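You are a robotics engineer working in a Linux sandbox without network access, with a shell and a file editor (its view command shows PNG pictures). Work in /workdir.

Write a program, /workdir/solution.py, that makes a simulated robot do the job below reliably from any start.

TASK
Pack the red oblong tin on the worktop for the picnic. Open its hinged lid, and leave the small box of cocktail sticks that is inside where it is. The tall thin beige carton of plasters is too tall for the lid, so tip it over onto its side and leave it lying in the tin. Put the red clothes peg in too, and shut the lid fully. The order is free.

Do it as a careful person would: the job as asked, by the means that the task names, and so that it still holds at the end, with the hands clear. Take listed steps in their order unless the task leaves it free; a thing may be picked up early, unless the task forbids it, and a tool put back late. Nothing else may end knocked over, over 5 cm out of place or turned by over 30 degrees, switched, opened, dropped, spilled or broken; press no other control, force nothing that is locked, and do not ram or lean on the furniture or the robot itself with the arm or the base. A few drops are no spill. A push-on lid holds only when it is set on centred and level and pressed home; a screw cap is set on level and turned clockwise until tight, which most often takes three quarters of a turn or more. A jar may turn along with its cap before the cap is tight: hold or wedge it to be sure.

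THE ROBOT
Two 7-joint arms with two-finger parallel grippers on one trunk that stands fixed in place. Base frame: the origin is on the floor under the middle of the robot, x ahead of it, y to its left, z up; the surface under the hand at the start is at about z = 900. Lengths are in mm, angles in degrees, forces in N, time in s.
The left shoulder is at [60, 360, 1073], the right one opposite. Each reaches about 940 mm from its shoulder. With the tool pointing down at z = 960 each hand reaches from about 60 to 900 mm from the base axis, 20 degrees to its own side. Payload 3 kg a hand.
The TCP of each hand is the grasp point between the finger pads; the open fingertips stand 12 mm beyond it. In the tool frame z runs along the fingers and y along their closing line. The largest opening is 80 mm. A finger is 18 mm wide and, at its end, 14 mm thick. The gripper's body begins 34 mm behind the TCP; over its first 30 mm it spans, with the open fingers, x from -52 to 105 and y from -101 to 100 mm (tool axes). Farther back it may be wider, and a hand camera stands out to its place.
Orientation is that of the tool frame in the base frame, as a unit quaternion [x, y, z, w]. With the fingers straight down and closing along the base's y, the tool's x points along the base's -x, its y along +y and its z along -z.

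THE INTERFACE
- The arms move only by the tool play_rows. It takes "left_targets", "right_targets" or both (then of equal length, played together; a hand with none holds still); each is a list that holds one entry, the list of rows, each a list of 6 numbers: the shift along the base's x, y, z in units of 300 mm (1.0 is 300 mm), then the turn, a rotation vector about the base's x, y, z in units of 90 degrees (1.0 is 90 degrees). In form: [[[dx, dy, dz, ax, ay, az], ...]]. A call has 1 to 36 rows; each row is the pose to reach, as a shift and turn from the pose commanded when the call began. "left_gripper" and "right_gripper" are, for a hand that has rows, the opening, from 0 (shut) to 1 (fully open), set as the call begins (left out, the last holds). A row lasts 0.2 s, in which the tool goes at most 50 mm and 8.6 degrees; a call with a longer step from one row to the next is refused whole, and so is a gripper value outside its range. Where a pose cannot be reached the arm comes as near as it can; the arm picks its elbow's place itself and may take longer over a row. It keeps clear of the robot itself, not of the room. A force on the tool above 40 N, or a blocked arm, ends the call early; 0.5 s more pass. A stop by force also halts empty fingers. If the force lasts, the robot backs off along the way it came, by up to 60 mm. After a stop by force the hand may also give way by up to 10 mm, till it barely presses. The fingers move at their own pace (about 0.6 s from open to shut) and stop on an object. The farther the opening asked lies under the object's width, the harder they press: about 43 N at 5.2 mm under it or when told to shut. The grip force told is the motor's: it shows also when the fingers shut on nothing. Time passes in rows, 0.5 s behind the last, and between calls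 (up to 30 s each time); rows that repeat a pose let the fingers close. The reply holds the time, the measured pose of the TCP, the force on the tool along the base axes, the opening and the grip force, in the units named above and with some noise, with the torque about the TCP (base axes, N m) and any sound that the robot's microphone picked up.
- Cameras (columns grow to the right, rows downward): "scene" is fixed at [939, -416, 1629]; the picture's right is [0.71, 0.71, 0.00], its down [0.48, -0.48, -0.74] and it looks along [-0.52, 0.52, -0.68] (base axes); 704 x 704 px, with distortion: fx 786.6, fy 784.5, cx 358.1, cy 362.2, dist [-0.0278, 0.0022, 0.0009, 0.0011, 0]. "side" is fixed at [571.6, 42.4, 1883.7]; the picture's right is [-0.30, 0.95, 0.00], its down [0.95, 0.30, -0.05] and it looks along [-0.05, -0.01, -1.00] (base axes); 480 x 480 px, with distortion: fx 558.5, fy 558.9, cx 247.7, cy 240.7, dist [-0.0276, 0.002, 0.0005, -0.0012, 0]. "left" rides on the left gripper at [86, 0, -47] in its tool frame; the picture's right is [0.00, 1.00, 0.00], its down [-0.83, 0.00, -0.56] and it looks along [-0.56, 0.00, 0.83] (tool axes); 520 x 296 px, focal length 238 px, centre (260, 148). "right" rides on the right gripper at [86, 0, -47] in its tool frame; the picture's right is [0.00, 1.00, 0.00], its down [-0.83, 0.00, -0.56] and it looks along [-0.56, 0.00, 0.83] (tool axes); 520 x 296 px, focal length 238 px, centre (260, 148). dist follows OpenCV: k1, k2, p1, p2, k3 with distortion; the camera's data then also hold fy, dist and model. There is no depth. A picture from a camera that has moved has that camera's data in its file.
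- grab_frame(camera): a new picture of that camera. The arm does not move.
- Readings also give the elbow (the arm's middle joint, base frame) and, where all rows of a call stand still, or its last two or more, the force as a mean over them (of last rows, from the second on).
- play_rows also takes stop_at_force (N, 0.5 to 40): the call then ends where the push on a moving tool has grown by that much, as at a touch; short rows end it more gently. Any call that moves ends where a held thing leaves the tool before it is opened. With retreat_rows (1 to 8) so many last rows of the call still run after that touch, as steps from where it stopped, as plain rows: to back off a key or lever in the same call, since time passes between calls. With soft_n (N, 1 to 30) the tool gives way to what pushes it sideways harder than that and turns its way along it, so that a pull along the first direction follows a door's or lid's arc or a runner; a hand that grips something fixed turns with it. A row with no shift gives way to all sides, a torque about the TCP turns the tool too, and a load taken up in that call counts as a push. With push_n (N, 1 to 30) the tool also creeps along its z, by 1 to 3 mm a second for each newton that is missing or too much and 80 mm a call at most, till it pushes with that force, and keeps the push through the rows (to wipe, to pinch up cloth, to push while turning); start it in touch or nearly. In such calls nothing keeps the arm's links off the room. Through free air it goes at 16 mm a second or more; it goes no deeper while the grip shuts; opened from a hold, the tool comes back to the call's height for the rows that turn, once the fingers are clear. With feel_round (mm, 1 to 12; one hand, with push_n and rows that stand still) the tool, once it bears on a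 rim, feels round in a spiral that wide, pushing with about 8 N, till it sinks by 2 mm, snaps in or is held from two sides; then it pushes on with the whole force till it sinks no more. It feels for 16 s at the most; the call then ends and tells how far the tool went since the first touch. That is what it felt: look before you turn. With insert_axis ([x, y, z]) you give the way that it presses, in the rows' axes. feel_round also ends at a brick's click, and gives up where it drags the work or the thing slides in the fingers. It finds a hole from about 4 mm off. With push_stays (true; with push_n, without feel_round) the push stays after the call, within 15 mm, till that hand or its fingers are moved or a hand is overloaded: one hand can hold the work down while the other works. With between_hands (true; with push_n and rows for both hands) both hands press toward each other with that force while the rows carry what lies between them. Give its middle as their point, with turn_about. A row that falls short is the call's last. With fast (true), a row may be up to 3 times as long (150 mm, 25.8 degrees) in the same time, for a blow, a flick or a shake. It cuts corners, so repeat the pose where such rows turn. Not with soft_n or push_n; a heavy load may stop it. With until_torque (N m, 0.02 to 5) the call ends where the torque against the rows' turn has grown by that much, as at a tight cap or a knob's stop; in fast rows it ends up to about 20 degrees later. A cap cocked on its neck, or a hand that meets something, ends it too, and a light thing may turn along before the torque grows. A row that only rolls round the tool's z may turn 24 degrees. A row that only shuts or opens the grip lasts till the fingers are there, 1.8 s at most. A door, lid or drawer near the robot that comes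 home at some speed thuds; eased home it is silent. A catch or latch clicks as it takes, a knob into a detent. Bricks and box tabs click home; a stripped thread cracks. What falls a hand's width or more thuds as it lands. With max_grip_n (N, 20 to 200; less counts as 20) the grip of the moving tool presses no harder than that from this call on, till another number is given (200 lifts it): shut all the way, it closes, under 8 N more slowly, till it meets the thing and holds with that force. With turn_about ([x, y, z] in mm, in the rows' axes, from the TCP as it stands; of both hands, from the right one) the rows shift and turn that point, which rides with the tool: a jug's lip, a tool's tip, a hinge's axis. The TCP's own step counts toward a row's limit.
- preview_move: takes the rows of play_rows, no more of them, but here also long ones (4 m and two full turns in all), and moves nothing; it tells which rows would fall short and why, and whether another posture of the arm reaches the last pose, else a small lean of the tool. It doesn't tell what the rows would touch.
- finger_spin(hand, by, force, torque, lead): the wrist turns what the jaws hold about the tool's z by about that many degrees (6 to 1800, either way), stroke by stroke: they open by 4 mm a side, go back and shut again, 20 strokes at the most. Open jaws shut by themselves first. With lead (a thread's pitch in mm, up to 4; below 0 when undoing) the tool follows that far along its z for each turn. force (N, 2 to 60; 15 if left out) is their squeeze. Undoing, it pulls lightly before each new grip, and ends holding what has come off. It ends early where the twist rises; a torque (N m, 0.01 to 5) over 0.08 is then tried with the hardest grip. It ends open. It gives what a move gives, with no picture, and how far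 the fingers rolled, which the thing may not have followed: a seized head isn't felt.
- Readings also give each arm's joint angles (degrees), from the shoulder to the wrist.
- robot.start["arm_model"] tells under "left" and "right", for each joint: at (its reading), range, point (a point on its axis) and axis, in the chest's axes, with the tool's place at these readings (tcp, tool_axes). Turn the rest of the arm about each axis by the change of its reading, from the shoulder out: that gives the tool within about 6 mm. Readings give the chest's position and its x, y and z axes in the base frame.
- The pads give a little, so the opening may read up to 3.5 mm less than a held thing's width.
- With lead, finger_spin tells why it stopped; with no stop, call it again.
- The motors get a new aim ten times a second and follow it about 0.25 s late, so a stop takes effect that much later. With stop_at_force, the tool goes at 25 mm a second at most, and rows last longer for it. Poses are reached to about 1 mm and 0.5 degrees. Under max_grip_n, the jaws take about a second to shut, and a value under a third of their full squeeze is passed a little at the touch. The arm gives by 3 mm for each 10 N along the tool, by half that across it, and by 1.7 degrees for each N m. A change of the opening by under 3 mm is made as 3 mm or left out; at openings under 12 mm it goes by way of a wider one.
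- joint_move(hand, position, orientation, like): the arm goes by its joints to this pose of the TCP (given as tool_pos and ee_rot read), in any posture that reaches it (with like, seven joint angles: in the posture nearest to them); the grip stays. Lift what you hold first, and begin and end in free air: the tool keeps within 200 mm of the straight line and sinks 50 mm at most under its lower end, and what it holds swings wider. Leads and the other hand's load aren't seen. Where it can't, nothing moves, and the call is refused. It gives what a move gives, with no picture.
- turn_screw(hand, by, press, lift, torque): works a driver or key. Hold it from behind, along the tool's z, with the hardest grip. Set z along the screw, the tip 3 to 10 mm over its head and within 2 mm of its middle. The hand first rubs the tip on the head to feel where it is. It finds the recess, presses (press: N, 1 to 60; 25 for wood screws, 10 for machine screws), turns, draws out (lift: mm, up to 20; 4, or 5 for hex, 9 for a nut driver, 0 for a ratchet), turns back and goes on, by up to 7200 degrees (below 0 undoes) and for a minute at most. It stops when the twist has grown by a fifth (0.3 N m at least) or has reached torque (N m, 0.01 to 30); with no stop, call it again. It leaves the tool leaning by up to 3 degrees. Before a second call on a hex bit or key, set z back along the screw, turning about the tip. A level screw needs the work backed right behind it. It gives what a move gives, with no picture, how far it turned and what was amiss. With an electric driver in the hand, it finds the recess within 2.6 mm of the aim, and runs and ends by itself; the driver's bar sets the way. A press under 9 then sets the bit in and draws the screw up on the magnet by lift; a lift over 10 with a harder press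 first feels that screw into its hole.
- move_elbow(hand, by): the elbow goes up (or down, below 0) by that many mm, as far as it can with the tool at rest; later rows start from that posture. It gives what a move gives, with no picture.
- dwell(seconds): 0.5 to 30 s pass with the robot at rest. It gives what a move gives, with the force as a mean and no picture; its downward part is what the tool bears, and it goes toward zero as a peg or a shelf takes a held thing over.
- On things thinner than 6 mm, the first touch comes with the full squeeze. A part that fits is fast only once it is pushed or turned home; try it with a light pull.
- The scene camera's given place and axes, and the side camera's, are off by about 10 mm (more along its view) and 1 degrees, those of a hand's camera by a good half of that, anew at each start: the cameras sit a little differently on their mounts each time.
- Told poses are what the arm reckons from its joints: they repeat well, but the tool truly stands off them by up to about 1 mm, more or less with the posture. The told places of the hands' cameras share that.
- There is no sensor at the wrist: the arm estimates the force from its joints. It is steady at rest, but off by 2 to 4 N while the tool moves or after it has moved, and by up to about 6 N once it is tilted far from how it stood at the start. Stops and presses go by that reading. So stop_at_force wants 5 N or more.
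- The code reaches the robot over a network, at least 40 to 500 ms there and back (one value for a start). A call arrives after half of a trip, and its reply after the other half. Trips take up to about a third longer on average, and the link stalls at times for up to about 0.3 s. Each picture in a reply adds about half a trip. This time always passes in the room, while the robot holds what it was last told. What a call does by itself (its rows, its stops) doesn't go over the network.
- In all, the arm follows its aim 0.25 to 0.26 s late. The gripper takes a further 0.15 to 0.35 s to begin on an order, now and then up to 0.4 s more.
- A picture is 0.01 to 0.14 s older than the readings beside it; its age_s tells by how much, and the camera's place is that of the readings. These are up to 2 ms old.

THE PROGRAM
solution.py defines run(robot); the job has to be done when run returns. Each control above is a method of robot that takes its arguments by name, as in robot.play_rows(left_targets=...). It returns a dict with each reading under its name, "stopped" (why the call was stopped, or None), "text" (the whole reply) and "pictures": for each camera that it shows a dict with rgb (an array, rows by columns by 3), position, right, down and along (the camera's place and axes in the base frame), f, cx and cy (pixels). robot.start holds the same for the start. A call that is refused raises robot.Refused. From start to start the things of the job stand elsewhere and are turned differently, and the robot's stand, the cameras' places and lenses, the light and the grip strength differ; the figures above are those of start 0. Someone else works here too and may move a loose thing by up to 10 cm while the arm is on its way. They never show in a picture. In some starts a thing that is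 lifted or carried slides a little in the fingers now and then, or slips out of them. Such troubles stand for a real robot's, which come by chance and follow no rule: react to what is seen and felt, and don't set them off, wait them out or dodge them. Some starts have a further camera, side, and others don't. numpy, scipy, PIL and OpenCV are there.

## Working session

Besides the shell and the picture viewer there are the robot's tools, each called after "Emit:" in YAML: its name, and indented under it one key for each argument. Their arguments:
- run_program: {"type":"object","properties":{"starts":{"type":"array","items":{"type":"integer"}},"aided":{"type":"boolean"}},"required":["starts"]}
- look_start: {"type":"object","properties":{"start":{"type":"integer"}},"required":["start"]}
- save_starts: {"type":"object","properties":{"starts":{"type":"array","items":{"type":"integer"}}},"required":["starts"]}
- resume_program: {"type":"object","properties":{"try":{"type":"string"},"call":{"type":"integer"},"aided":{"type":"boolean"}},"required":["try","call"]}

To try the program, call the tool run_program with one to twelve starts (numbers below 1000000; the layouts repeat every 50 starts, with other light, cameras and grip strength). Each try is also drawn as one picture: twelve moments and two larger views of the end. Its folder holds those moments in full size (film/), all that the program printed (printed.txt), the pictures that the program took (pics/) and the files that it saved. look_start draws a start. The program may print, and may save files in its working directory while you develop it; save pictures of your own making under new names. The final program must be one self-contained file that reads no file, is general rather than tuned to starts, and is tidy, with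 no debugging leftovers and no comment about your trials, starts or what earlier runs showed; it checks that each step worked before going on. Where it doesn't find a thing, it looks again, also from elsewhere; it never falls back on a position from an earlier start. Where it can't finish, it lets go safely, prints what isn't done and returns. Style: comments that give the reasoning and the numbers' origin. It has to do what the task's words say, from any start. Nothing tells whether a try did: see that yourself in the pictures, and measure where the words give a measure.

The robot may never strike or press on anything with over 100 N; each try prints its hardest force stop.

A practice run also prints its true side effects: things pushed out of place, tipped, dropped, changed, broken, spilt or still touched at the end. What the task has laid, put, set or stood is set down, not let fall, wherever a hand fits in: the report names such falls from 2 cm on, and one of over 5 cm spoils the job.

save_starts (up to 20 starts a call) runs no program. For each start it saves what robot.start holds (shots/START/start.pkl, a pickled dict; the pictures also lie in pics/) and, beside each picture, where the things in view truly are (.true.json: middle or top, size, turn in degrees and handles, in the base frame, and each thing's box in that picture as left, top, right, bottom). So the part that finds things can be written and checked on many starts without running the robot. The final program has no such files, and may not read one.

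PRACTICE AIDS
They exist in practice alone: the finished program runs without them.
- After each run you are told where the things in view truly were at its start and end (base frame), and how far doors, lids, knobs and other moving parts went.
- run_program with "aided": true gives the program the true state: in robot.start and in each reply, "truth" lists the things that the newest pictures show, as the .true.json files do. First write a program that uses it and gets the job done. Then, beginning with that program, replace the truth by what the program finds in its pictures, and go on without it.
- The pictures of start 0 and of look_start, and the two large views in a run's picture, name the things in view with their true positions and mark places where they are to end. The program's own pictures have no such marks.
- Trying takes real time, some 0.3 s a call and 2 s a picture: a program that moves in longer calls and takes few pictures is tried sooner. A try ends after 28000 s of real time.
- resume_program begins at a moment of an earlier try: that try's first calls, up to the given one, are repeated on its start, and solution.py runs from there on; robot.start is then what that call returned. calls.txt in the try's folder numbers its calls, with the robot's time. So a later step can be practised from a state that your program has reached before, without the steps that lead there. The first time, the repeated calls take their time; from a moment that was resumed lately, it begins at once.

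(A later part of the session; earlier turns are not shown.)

```bash
cd /workdir && cat > t40.py <<'EOF'
import re,glob,numpy as np,collections
R=collections.defaultdict(list)
for f in sorted(glob.glob('runs/01[5-9]_*/log.txt')+glob.glob('runs/02*/log.txt')):
    tin=None; pend=None
    for l in open(f):
        m=re.search(r' tin \(([-\d.]+) ([-\d.]+) 900.0\|([-\d.]+)',l)
        if m and pend is None: tin=[float(x) for x in m.groups()]
        m=re.search(r'move carton \w+ \(([-\d.]+) ([-\d.]+) 939.0\|([-\d.]+)',l)
        if m:
            x,y,a=[float(x) for x in m.groups()]; c,s=np.cos(np.radians(tin[2])),np.sin(np.radians(tin[2]))
            yy=-(x-tin[0])*s+(y-tin[1])*c
            pend=(int(abs(round(yy/12)*12)),int(abs(round(((a-tin[2]+90)%180-90)/14)*14)))
        m=re.search(r'put short ([\d.]+)',l)
        if m and pend: R[pend].append(round(float(m.group(1)))); pend=None
        if 'MISHAP' in l: pend=None
for k in sorted(R): print(k,len(R[k]),sorted(R[k])[-14:])
EOF
python3 t40.py
```

```text
(0, 0) 3 [1, 1, 20]
(12, 0) 2 [1, 2]
(12, 14) 1 [1]
(24, 0) 10 [0, 1, 1, 1, 1, 1, 1, 1, 20, 76]
(36, 0) 101 [9, 10, 16, 24, 25, 25, 25, 25, 25, 26, 26, 26, 26, 26]
(48, 14) 3 [42, 43, 43]
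```

```bash
cd /workdir && ls && wc -l parts/*.py && cat parts/10_base.py parts/20_things.py parts/30_view.py
```

```text
build.sh
dev.py
ed.py
final.sh
gt.py
lint.py
main.py
mont.py
my
parts
pics
plan_all.sh
runs
shots
sim_all.sh
solution.py
start0
summ.py
t1.py
t10.py
t11.py
t12.py
t13.py
t14.py
t15.py
t16.py
t17.py
t18.py
t19.py
t2.py
t20.py
t21.py
t22.py
t23.py
t24.py
t25.py
t26.py
t27.py
t28.py
t29.py
t3.py
t30.py
t31.py
t32.py
t33.py
t34.py
t35.py
t36.py
t37.py
t38.py
t39.py
t4.py
t40.py
t5.py
t6.py
t7.py
t8.py
t9.py
tail.py
tail_lid.py
tail_odd.py
tile.py
x1.py
x2.py
x3.py
x4.py
x5.py
x_lib.py
xg.py
xl.py
   83 parts/10_base.py
   50 parts/20_things.py
  172 parts/30_view.py
  144 parts/40_find.py
  139 parts/50_arm.py
  394 parts/60_plan.py
   97 parts/70_robot.py
  395 parts/80_job.py
 1474 total
"""Pack the picnic tin: carton of plasters on its side, clothes peg, lid shut."""
import itertools
from collections import namedtuple

import cv2
import numpy as np
from scipy import ndimage
from scipy.optimize import least_squares
from scipy.spatial.transform import Rotation

Y, Z = np.eye(3)[1:]
TOP = 900.0                     # the worktop's height, from the task
SIDE = {"left": 1, "right": -1}


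class Mishap(Exception):
    """A step went wrong; after a fresh look it is tried again."""


class GiveUp(Exception):
    """A step can't be done; the message says which."""


# ---------------------------------------------------------------- geometry
# A pose is a 4 x 4 matrix in mm. These functions also take and give stacks.

inverse = np.linalg.inv


def shift(x=0.0, y=0.0, z=0.0):
    place = np.stack(np.broadcast_arrays(x, y, z), -1)
    pose = np.tile(np.eye(4), (*place.shape[:-1], 1, 1))
    pose[..., :3, 3] = place
    return pose


def turn(axis, degrees):
    shape = np.shape(degrees)
    pose = shift(np.zeros(shape))
    rotation = Rotation.from_rotvec(np.outer(np.radians(degrees), axis))
    pose[..., :3, :3] = rotation.as_matrix().reshape(*shape, 3, 3)
    return pose


def placed(x, y, z, yaw):
    return shift(x, y, z) @ turn(Z, yaw)


def heading(pose):
    return np.degrees(np.arctan2(pose[..., 1, 0], pose[..., 0, 0]))


def apply(pose, points):
    return points @ np.swapaxes(pose[..., :3, :3], -1, -2) + pose[..., None, :3, 3]


def unit(v):
    return v / np.maximum(np.linalg.norm(v, axis=-1, keepdims=True), 1e-9)


def grid(*axes):
    return np.array(list(itertools.product(*axes)), float)


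def cuboid(size):
    return grid(*[(-s / 2, s / 2) for s in size])


def prism(quarter, low, high):
    """Corners of an upright prism, from a quarter of its symmetric outline."""
    return np.array([(x * i, y * j, z) for x, y in quarter for i, j, z in grid((-1, 1), (-1, 1), (low, high))])


def apart(a, b):
    """The level distance between two poses."""
    return np.linalg.norm((a - b)[..., :2, 3], axis=-1)


def mismatch(a, b, points):
    """How far the points lie apart at most between two poses."""
    return np.linalg.norm(apply(a, points) - apply(b, points), axis=-1).max(-1)


# ------------------------------------------------------------ the things
# Sizes are measured on the things; where they stand is always found afresh.

# The tin's frame lies on the worktop under its middle, with x toward the tab.
TIN_OUTLINE = [(65, 45), (64, 63), (59.5, 80.5), (41.5, 89), (20, 90)]
RIM, LID_TOP, FLOOR = 80.0, 88.5, 4.0
ON_LID = TOP + LID_TOP + 1.5    # with a margin, as the fingers must not press on the lid
BODY, LID = prism(TIN_OUTLINE, 0, RIM), prism(TIN_OUTLINE, RIM, LID_TOP)
HINGE = shift(-65.5, 0, 82)
TAB = (12, 28, 4)
STEEP = 68.0                    # up to this angle, a pull on the tab is mostly upward
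AJAR = 90.0                     # a lid under this angle overhangs the tin
OPEN = 104.0                    # the hinge's stop is at 105 degrees

# A loose thing's frame lies at its middle, with z up and y along the line on
# which the fingers shut. The carton's size thus tells how it stands.
UPRIGHT, ON_SIDE, FLAT = (70, 25, 110), (110, 25, 70), (110, 70, 25)
STICKS = (75, 40, 25)
PEG = (72, 17, 11)              # x runs from the jaws to the spread handles
PEG_SHAPE = np.array([(x, y * j, z) for x, y in ((-36, 3.2), (-15, 6.2), (36, 8.5))
                      for j, z in grid((-1, 1), (-5.5, 5.5))])

Thing = namedtuple("Thing", "pose size")


def lid_pose(tin, angle):
    return tin @ HINGE @ turn(-Y, angle) @ inverse(HINGE)


def shape_of(size):
    return PEG_SHAPE if size == PEG else cuboid(size)


def solid(thing):
    return apply(thing.pose, shape_of(thing.size))


def base_of(thing):
    return solid(thing)[:, 2].min()


def settled(thing):
    """How a thing that is let go in this pose comes to rest: on its lowest face."""
    pose, size = thing
    yaw = heading(pose @ turn(Z, 90)) - 90
    if size != PEG and abs(pose[2, 0]) > 0.7:       # tipped about y
        size, yaw = (UPRIGHT, yaw + 90) if size == FLAT else (ON_SIDE, yaw)
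    return Thing(placed(*pose[:2, 3], base_of(thing) + size[2] / 2, yaw), size)


# ------------------------------------------------------------------ seeing

CAMERA = shift(86, 0, -47)      # in the tool frame; from the task, as are its axes
CAMERA[:3, :3] = unit(np.array([(0, 1, 0), (-0.83, 0, -0.56), (-0.56, 0, 0.83)])).T

CELL = 2.0                      # a map of the worktop's plane within the arms' reach
MAP = grid(np.arange(400, 960, CELL), np.arange(-660, 660, CELL), [TOP]).reshape(-1, 660, 3)


def blur(image, sigma):
    return cv2.GaussianBlur(image, (0, 0), sigma)


def lookup(image, pixels):
    """The image's values at these pixel places, NaN outside it."""
    places = np.float32(np.clip(pixels, -9, 9999)).reshape(len(pixels), -1, 2)
    values = cv2.remap(image, places, None, cv2.INTER_LINEAR, borderValue=(np.nan,) * 4)
    return values.reshape(pixels.shape[:-1] + image.shape[2:])


class View:
    """A hand camera's picture with the camera's pose (x right, y down, z along)."""

    def __init__(self, hand, picture, opening):
        self.hand, self.opening = hand, opening
        self.rgb = np.asarray(picture["rgb"], np.float32)
        self.f = picture["f"]
        self.centre = np.array([picture["cx"], picture["cy"]]) - 0.5
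        self.told = shift(*picture["position"])
        self.told[:3, :3] = np.transpose([picture[k] for k in ("right", "down", "along")])
        self.pose = self.told
        self.tool = self.told @ inverse(CAMERA)

    def project(self, points):
        local = (points - self.pose[:3, 3]) @ self.pose[:3, :3]
        return self.f * local[..., :2] / np.maximum(local[..., 2:], 1.0) + self.centre

    def lay_flat(self, image, frame, size):
        """The image on a frame's x-y plane, in cells round its origin: x across, y down."""
        local = inverse(self.pose) @ frame @ shift(*(1 - np.array(size)) * CELL / 2)
        lens = np.array([[self.f, 0, self.centre[0]], [0, self.f, self.centre[1]], [0, 0, 1]])
        return cv2.warpPerspective(image, lens @ local[:3, [0, 1, 3]] * (CELL, CELL, 1), size,
                                   flags=cv2.INTER_LINEAR | cv2.WARP_INVERSE_MAP, borderValue=(np.nan,) * 4)

    def on_plane(self, pixels, z):
        rays = np.column_stack([(pixels - self.centre) / self.f, np.ones(len(pixels))])
        rays = rays @ self.pose[:3, :3].T
        return self.pose[:3, 3] + rays * (z - self.pose[2, 3]) / rays[:, 2:]

    def hidden(self, solids):
        """The pixels that the fingers or these convex solids take up, with a margin."""
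        half = self.opening / 2
        finger = np.vstack([grid((-9, 9), (half, half + 14), [12]), grid((-11, 11), (half, half + 28), [-34])])
        mask = np.zeros(self.rgb.shape[:2], np.uint8)
        for points in [apply(self.tool, finger), apply(self.tool, finger * (1, -1, 1)), *solids]:
            pixels = np.clip(self.project(points), -9999, 9999).round().astype(np.int32)
            cv2.fillConvexPoly(mask, cv2.convexHull(pixels), 1)
        return cv2.dilate(mask, np.ones((5, 5))) > 0

    def grain(self):
        """The worktop's speckle on the map, free of shading."""
        grey = np.log(self.rgb.mean(2) + 10)
        return lookup(np.clip(blur(grey, 0.7) - blur(grey, 2.5), -0.1, 0.1), self.project(MAP))


# What sets each thing off from its surroundings, as layers of a picture that
# step by about 1 at its edge. Ratios and logarithms take out the light's strength.

def red_layers(view):
    """Oranges, wood and warm shadows lack blue as well as green; red paint lacks both alike."""
    r, g, b = np.moveaxis(view.rgb, 2, 0)
    return np.clip((r - 2 * g + b) / (r + g + b + 20) / 0.2, 0, 1.5)[..., None]


def tin_layers(view):
    """From above, the open tin shows only a thin red rim round its dark inside."""
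    return np.dstack([red_layers(view), 0.7 * np.log(view.rgb[..., 1] + 20)])


def green_layers(view):
    r, g, b = np.moveaxis(view.rgb, 2, 0)
    return np.clip((g - r + 0.2 * (g - b)) / (r + g + b + 20) / 0.035, -1.5, 1.5)[..., None]


def card_layers(view):
    """The card is only some 6 % pinker than the worktop, so brightness has to help.

    Nothing on the carton is strongly coloured: what is must make no edges of its own."""
    r, g, b = np.moveaxis(np.log(view.rgb + 10), 2, 0)
    redder, yellower = (c - np.median(c) for c in (r - g, g - b))
    pink = redder - 0.45 * yellower
    foreign = (abs(blur(pink, 1.5) - 0.06) > 0.14) | (abs(blur(yellower, 1.5)) > 0.3)
    return np.dstack([np.where(foreign, np.nan, g / 0.35), np.where(foreign, 0, pink / 0.06)])


def bright_layers(view):
    """In or on the dark tin, the carton is simply the bright thing."""
    return np.log(view.rgb[..., 1:2] + 20) / 0.5


def lid_layers(view):
    """The peg is a stronger red than the lid; the lid's gloss adds to red and green alike."""
    return np.log(np.maximum(view.rgb[..., :1] - view.rgb[..., 1:2], 0) + 20) / 0.2


def match_grain(a, b, search, half=12):
    """Pairs of map places at which two pictures show the same patch of grain."""
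    rim = half + search
    whole = ndimage.minimum_filter(np.isfinite(a + b), 2 * half + 1)
    a, b = np.nan_to_num(a), np.nan_to_num(b)
    pairs = []
    for i, j in itertools.product(*[range(rim, n - rim, 14) for n in a.shape]):
        if not whole[i, j]:
            continue
        score = cv2.matchTemplate(b[i - rim:i + rim + 1, j - rim:j + rim + 1],
                                  a[i - half:i + half + 1, j - half:j + half + 1], cv2.TM_CCOEFF_NORMED)
        _, best, _, (c, r) = cv2.minMaxLoc(score)
        if best > 0.5 and 0 < r < 2 * search and 0 < c < 2 * search:
            peak = [k - search + (lo - hi) / (2 * (lo + hi - 2 * best) - 1e-9)      # a parabola's top
                    for k, (lo, hi) in ((r, score[[r - 1, r + 1], c]), (c, score[r, [c - 1, c + 1]]))]
            pairs.append([MAP[i, j], MAP[i, j] + CELL * np.array([*peak, 0])])
    return np.array(pairs).reshape(-1, 2, 3)


def calibrate(views):
    """Each hand camera's true pose relative to its told one.

    The mounts are off by some 6 mm and 0.6 degrees, but the hands' own poses are
    good to 1 mm. So the right mounts are those with which all pictures put each
    patch of the worktop's grain at one place."""
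    def mount(params):
        found = {}
        for hand, p in zip(SIDE, params.reshape(2, 6)):
            found[hand] = shift(*6 * p[:3])
            found[hand][:3, :3] = Rotation.from_rotvec(0.6 * p[3:], degrees=True).as_matrix()
        for view in views:
            view.pose = view.told @ found[view.hand]
        return found

    def misfit(params):
        mount(params)
        errors = [(a.on_plane(pa, TOP) - b.on_plane(pb, TOP))[:, :2].ravel() for a, b, pa, pb in matches]
        return np.concatenate(errors + [0.3 * params])

    params = np.zeros(12)
    for search, outlier_mm in ((14, 3.0), (3, 0.7)):
        matches = []
        for (a, grain_a), (b, grain_b) in itertools.combinations([(v, v.grain()) for v in views], 2):
            pairs = match_grain(grain_a, grain_b, search)
            matches.append((a, b, a.project(pairs[:, 0]), b.project(pairs[:, 1])))
        params = least_squares(misfit, params, loss="cauchy", f_scale=outlier_mm).x
    return mount(params)


def free_strip(views):
    """The x of the worktop's front edge and of the row of crockery at its back.

    Only on bare worktop does the grain agree from picture to picture."""
    agree = np.zeros(MAP.shape[:2])
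    for a, b in itertools.combinations([v.grain() for v in views], 2):
        both = np.isfinite(a + b)
        a, b = np.where(both, a, 0), np.where(both, b, 0)
        agree = np.maximum(agree, blur(a * b, 4) / np.sqrt(blur(a * a, 4) * blur(b * b, 4) + 1e-9))
    bare = agree[:, abs(MAP[0, :, 1]) < 520] > 0.6
    front = np.argmax(bare.mean(1) > 0.5) + 2       # the window blurs each border by 4 mm or so
    depths = np.cumprod(bare[front + 5:], 0).sum(0) * CELL + 10
    # Shorter runs end at the things of the job, longer ones pass between the crockery.
    if np.mean(depths > 200) < 0.25:
        raise Mishap("the worktop wasn't made out")
    return MAP[front, 0, 0], MAP[front, 0, 0] + np.percentile(depths[depths > 200], 25)
```

```bash
cd /workdir && cat parts/40_find.py parts/50_arm.py
```

```text
SURE, FAIR = 0.55, 0.48         # true outlines fit at 0.5 to 0.8, chance ones at up to 0.46


def search_tops(views, layers, size, top, area, hidden, count):
    """Likely places (x, y, yaw) of a box in an area (pose, extent): where its top's four edges show.

    Each picture is laid flat at that height. Averaging the steps along an edge
    before taking their size cancels the worktop's speckle."""
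    middle, extent = area
    images = [np.where(v.hidden(hidden)[..., None], np.nan, np.atleast_3d(blur(layers(v), 1.0))) for v in views]
    halves = [round(s / CELL / 2) for s in size[:2]]
    found = []
    for yaw in np.arange(0, 180, 7.5):
        frame = placed(*middle[:2, 3], top, yaw)
        cells = tuple(int(n) for n in (abs(frame[:2, :2].T @ middle[:2, :2]) @ extent + size[0]) / CELL + 6)
        steps, seen = np.zeros((2, *cells[::-1]), np.float32), 1.0
        for view, image in zip(views, images):
            flat = view.lay_flat(image, frame, cells)
            seen += np.isfinite(view.lay_flat(view.rgb[..., 0], frame, cells))
            for axis, window in enumerate([(2 * halves[0] - 1, 1), (1, 2 * halves[1] - 1)]):
                step = cv2.patchNaNs(cv2.Sobel(flat, -1, axis, 1 - axis, ksize=1), 0)
                step = np.atleast_3d(cv2.blur(step, window))
                steps[axis] += np.tanh(np.sqrt(np.einsum("ijk,ijk->ij", step, step)))
        # The root favours four fair edges over one strong line.
        score = sum(np.roll(np.sqrt(steps[axis] / seen), way * halves[1 - axis], axis)
                    for axis in (0, 1) for way in (-1, 1))
        peaks = np.argwhere((score == cv2.dilate(score, np.ones((9, 9)))) & (score > 0))
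        places = apply(frame, np.pad((peaks[:, ::-1] - (np.array(cells) - 1) / 2) * CELL, ((0, 0), (0, 1))))
        within = (2 * abs(apply(inverse(middle), places)[:, :2]) < extent).all(1)
        found += [(score[i, j], *p[:2], yaw) for (i, j), p in zip(peaks[within], places[within])]
    best = []
    for _, x, y, yaw in sorted(found, reverse=True):
        if all(np.hypot(x - u, y - v) > 8 or abs((yaw - w + 90) % 180 - 90) > 15 for u, v, w in best):
            best.append((x, y, yaw))
            if len(best) == count:
                break
    return best


def fit(views, layers, model, start, scales, hidden=(), first_step=2.0):
    """The parameters near start with which a model's outline lies on edges in the views.

    model gives a list of convex solids for stacks of parameters; scales is the change
    of each that moves the outline by about 1 mm. Also gives how well the part in view
    fits (0 to 1) and how many whole outlines that part comes to."""
    best = np.array(start, float)
    around = grid(*[range(-2, 3)] * len(best)) * scales
    centre = len(around) // 2
    along = np.linspace(0.06, 0.94, 16)[:, None]
    prepared = [(view, layers(view), np.float32(view.hidden(hidden))) for view in views]
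    for step in first_step / 2 ** np.arange(4):
        trials = best + step * around
        solids = model(*trials.T)
        score, seen, outlines = np.zeros(len(trials)), 1e-6, 0.0
        for (view, image, mask), points in itertools.product(prepared, solids):
            depth = ((points[centre] - view.pose[:3, 3]) @ view.pose[:3, 2]).mean()
            hull = cv2.convexHull(np.float32(view.project(points[centre])), returnPoints=False)[:, 0]
            ends = view.project(points[:, hull])[:, :, None]
            edges = np.roll(ends, 1, 1) - ends
            places = ends + along * edges
            visible = lookup(mask, places[centre]) < 0.5
            for other in [s for s in solids if s is not points]:        # only the joint outline counts
                cover = cv2.convexHull(np.float32(view.project(other[centre])))
                visible &= [[cv2.pointPolygonTest(cover, p, True) < 0 for p in edge]
                            for edge in places[centre].tolist()]
            if depth < 30 or not visible.any():
                continue
            reach = np.clip(step * view.f / depth, 1.3, 8)
            soft = blur(image, 0.5 * reach)
            across = reach * unit(edges[..., ::-1] * (1, -1))
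            steps = np.nan_to_num(lookup(soft, places + across) - lookup(soft, places - across))
            steps = steps.reshape(*places.shape[:3], -1) * visible[..., None]
            mean = steps.sum(2) / np.maximum(visible.sum(1), 1)[:, None]
            lengths = np.linalg.norm(edges[centre, :, 0], axis=1)
            weights = lengths * visible.mean(1)
            # A single layer is high on the thing, so there the step's sign counts.
            score += np.tanh(mean[..., 0] if image.shape[2] == 1 else np.linalg.norm(mean, axis=2)) @ weights
            seen += weights.sum()
            outlines += weights.sum() / lengths.sum() / len(solids)
        best = trials[np.argmax(score)] if score.any() else best
    return best, score.max() / seen, outlines


def standing(size, base):
    """The model of a thing that rests on a level surface."""
    return lambda x, y, yaw: [apply(placed(x, y, base + size[2] / 2, yaw), shape_of(size))]


def fit_tin(views, tin, angle, hidden=(), first_step=2.0):
    """The tin's pose and lid angle near the given ones, and how well they fit."""
    def model(x, y, yaw, lid=0.0):
        pose = placed(x, y, TOP, yaw)
        parts = [apply(pose, BODY), apply(lid_pose(pose, lid), LID)]
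        return parts if angle else [np.concatenate(parts, -2)]

    count = 4 if angle else 3
    found, quality, _ = fit(views, tin_layers, model, (*tin[:2, 3], heading(tin), angle)[:count],
                            (1, 1, 0.6, 0.6)[:count], hidden, first_step)
    return placed(*found[:2], TOP, found[2]), found[3] if angle else 0.0, quality


def find_tin(views, area):
    """The shut or open tin anywhere in an area. A shut one may come out back to front."""
    fits = []
    for layers, top, angles in ((red_layers, LID_TOP, [0]), (tin_layers, RIM, [OPEN, 75, 45, 20])):
        for x, y, yaw in search_tops(views, layers, (180, 130), TOP + top, area, [], 2):
            fits += [fit_tin(views, placed(x, y, TOP, yaw + way), angle)
                     for angle in angles for way in ((90, -90) if angle else [90])]
    return max(fits, key=lambda f: f[2], default=(None, 0.0, 0.0))


def lettering(views, tin, hidden):
    """How strongly the wall at the tin's +x is patterned, or None if no view shows it."""
    wall = apply(tin, grid([65], np.arange(-50, 50, CELL), np.arange(20, 66, CELL))).reshape(50, -1, 3)
    found = []
    for view in views:
        pixels = view.project(wall)
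        green = np.log(lookup(np.where(view.hidden(hidden), np.nan, view.rgb[..., 1]), pixels) + 10)
        if unit(view.pose[:3, 3] - wall[25, 11]) @ tin[:3, 0] > 0.15 and np.isfinite(green).all():
            found.append(np.std(green - blur(green, 3)))
    return max(found, default=None)


def fit_thing(views, layers, thing, hidden, first_step=2.0):
    """A resting thing near the given pose, and how well it fits."""
    pose, size = thing
    (x, y, yaw), quality, outlines = fit(views, layers, standing(size, base_of(thing)), (*pose[:2, 3], heading(pose)),
                                         (1, 1, 115 / size[0]), hidden, first_step)
    return Thing(placed(x, y, pose[2, 3], yaw), size), quality * min(outlines / 0.5, 1)


def find_thing(views, layers, sizes, base, area, hidden, count):
    """The best fit of a thing of one of these sizes on a level surface, and its quality."""
    best = None, 0.0
    for size in sizes:
        for x, y, yaw in search_tops(views, layers, size, base + size[2], area, hidden, count):
            fits = [fit_thing(views, layers, Thing(placed(x, y, base + size[2] / 2, yaw + way), size), hidden)
                    for way in ((0, 180) if size == PEG else [0])]
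            best = max([best, *fits], key=lambda f: f[1])
            if best[1] > SURE:
                return best
    return best


# ------------------------------------------------------------------ the arm
# From the robot's arm model: the tool's axis passes the forearm's end at 88 mm,
# 207 mm behind the TCP; upper arm and forearm are 327 and 393 mm long.

def shoulder(hand):
    return np.array([60, 360 * SIDE[hand], 1073])


def wrist_frame(hand, places, axes):
    """For TCP places and tool axes: a frame at the forearm's end, with z along the tool
    and x toward it, and the sine of the wrist's bend. The elbow is taken to be up."""
    knuckle = places - 207 * axes
    out = knuckle - shoulder(hand)
    span = np.clip(np.linalg.norm(out, axis=-1, keepdims=True) - 75, 200, 719)
    dip = np.arccos((span ** 2 + 393 ** 2 - 327 ** 2) / (2 * span * 393)) + np.radians(12)
    out = unit(out)
    forearm = np.cos(dip) * out - np.sin(dip) * unit(Z - out[..., 2:] * out)
    across = np.cross(axes, forearm)
    toward = unit(np.cross(across, axes))
    frame = shift(*np.moveaxis(knuckle - 88 * toward, -1, 0))
    frame[..., :3, :3] = np.stack([toward, unit(across), axes], -1)
    return frame, np.linalg.norm(across, axis=-1)


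def last_joint(hand, poses):
    """The last joint's angle, which can go from -209 to 119 degrees."""
    frame, _ = wrist_frame(hand, poses[..., :3, 3], poses[..., :3, 2])
    return (SIDE[hand] * (180 - heading(inverse(frame) @ poses)) + 225) % 360 - 225


def spare_reach(hand, frame):
    return 712 - np.linalg.norm(frame[..., :3, 3] - shoulder(hand), axis=-1)


def ease(hand, poses):
    """The least reserve, in mm of reach or degrees of a wrist joint; below 0 is too little."""
    frame, bend = wrist_frame(hand, poses[..., :3, 3], poses[..., :3, 2])
    roll = 156 - abs(last_joint(hand, poses) + 45)
    return np.minimum.reduce([spare_reach(hand, frame), roll, np.degrees(np.arcsin(np.minimum(bend, 1))) - 25])


def leaning(lean, flip=0):
    """A tool that points down, its body leaning toward +x; unflipped, the camera is on -x."""
    return turn(Y, np.add(lean, 180)) @ turn(Z, flip)


# The hand and wrist as balls (x, y, z, radius), after the task's figures and the pictures.
PALM = np.vstack([grid((-14, 0, 14), np.linspace(-89, 89, 17), [-45], [12]),
                  grid([0], np.linspace(-72, 72, 7), (-66, -92), [31]),
                  grid([-36], (-6, 6), (-52, -68, -84), [17]),          # the black box
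                  [(93, 0, -58, 22), (70, 0, -80, 10), (50, 0, -95, 10)],       # camera and stalk
                  grid([0], [0], (-130, -165, -205, -245), [47]),
                  grid([0], (-62, 62), [-130], [32])])
FINGER = np.vstack([grid((-5, 5), (4, 10), (7.5, 1, -6), [4.5]), grid([0], (9, 17), (-18, -28), [10])])
WRIST = np.array([(44, 0, 0, 49), (0, -12, 0, 48), (0, 20, 0, 50), (0, 55, 0, 52), (0, 86, 0, 47), (-50, 70, -22, 48)])


def hand_balls(opening):
    finger = FINGER + (0, opening / 2, 0, 0)
    return np.vstack([PALM, finger, finger * (1, -1, 1, 1)])


def thing_balls(thing):
    """Balls of 5 mm that fill a thing's box, close enough for no wall to pass between."""
    points = grid(*[np.linspace(5 - s / 2, s / 2 - 5, int(s / 15) + 2) for s in thing.size])
    return np.pad(apply(thing.pose, points), ((0, 0), (0, 1)), constant_values=5)


def gap(centres, radii, boxes):
    """The least distance from a set of balls to the boxes, for each of a stack of sets."""
    least = np.full(centres.shape[:-2], np.inf)
    for pose, size in boxes:
        out = abs((centres - pose[:3, 3]) @ pose[:3, :3]) - np.divide(size, 2)
        outside = np.maximum(out, 0)
        distance = np.sqrt(np.einsum("...i,...i", outside, outside)) + np.minimum(out.max(-1), 0)
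        least = np.minimum(least, (distance - radii).min(-1))
    return least


def clearance(hand, poses, balls, boxes):
    frame, _ = wrist_frame(hand, poses[..., :3, 3], poses[..., :3, 2])
    wrist = WRIST[:, :3] * (1, SIDE[hand], 1)       # its motor stands out toward the other arm
    centres = np.concatenate([apply(poses, balls[:, :3]), apply(frame, wrist)], -2)
    return gap(centres, np.r_[balls[:, 3], WRIST[:, 3]], boxes)


def line(a, b, mm=20.0, degrees=4.0):
    """Poses on the straight way from a (left out) to b."""
    move = b[:3, 3] - a[:3, 3]
    spin = Rotation.from_matrix(b[:3, :3] @ a[:3, :3].T).as_rotvec(degrees=True)
    count = int(max(np.linalg.norm(move) / mm, np.linalg.norm(spin) / degrees)) + 1
    share = np.arange(1, count + 1)[:, None] / count
    poses = shift(*(a[:3, 3] + share * move).T)
    poses[:, :3, :3] = Rotation.from_rotvec(share * spin, degrees=True).as_matrix() @ a[:3, :3]
    return poses


def sweep(hand, a, b, height, bow):
    """Three legs from a to b: up to a height, across on a way that bows out sideways, down.

    The last joint turns evenly on the way across, so it never meets its stops, and
    places out of reach are drawn in toward the shoulder."""
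    def poses(places, share):
        axes = unit(a[:3, 2] + share * (b[:3, 2] - a[:3, 2]))
        beyond = np.maximum(-spare_reach(hand, wrist_frame(hand, places, axes)[0]), 0)[:, None]
        places = places - 1.15 * beyond * unit((places - shoulder(hand)) * (1, 1, 0))
        made = wrist_frame(hand, places, axes)[0] @ turn(Z, 180 - SIDE[hand] * (first + share[:, 0] * (last - first)))
        made[:, :3, 3] = places
        return made

    def shares(count):
        return np.linspace(0, 1, int(count) + 2)[:, None]

    first, last = last_joint(hand, a), last_joint(hand, b)
    start, end = a[:3, 3], b[:3, 3]
    up, over = (np.maximum(p, (-np.inf, -np.inf, height)) for p in (start, end))
    tilt = np.degrees(np.arccos(np.clip(a[:3, 2] @ b[:3, 2], -1, 1)))
    rise, fall = shares((up - start)[2] / 20), shares((over - end)[2] / 20)
    cross = shares(max(np.hypot(np.linalg.norm(over - up), 2.5 * bow) / 20, np.hypot(last - first, tilt) / 4))
    aside = bow * np.sin(np.pi * cross) * unit(np.cross(Z, over - up))
    return (poses(start + rise * (up - start), 0 * rise), poses(up + cross * (over - up) + aside, cross),
            poses(over + fall * (end - over), 0 * fall + 1))


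def route(hand, a, b, balls, boxes, heights, over_x=-np.inf):
    """The lowest and straightest clear sweep from a to b that stays beyond over_x, or None.

    Across, it keeps 12 mm from everything; up and down may be as tight as the ends are."""
    tight = np.minimum(clearance(hand, np.array([a, b]), balls, boxes) - 1, 1.5)
    over_x = min(over_x, a[0, 3] - 5, b[0, 3] - 5)
    for height, bow in sorted(grid(heights, (0, 70, -70, 140, -140)), key=lambda c: c[0] + 0.5 * abs(c[1])):
        legs = sweep(hand, a, b, height, bow)
        if legs[1][:, 0, 3].min() >= over_x and all(
                ease(hand, legs[i][1:]).min() > -6 and clearance(hand, legs[i], balls, boxes).min() > need
                for i, need in ((1, 12), (0, tight[0]), (2, tight[1]))):
            return legs
    return None
```

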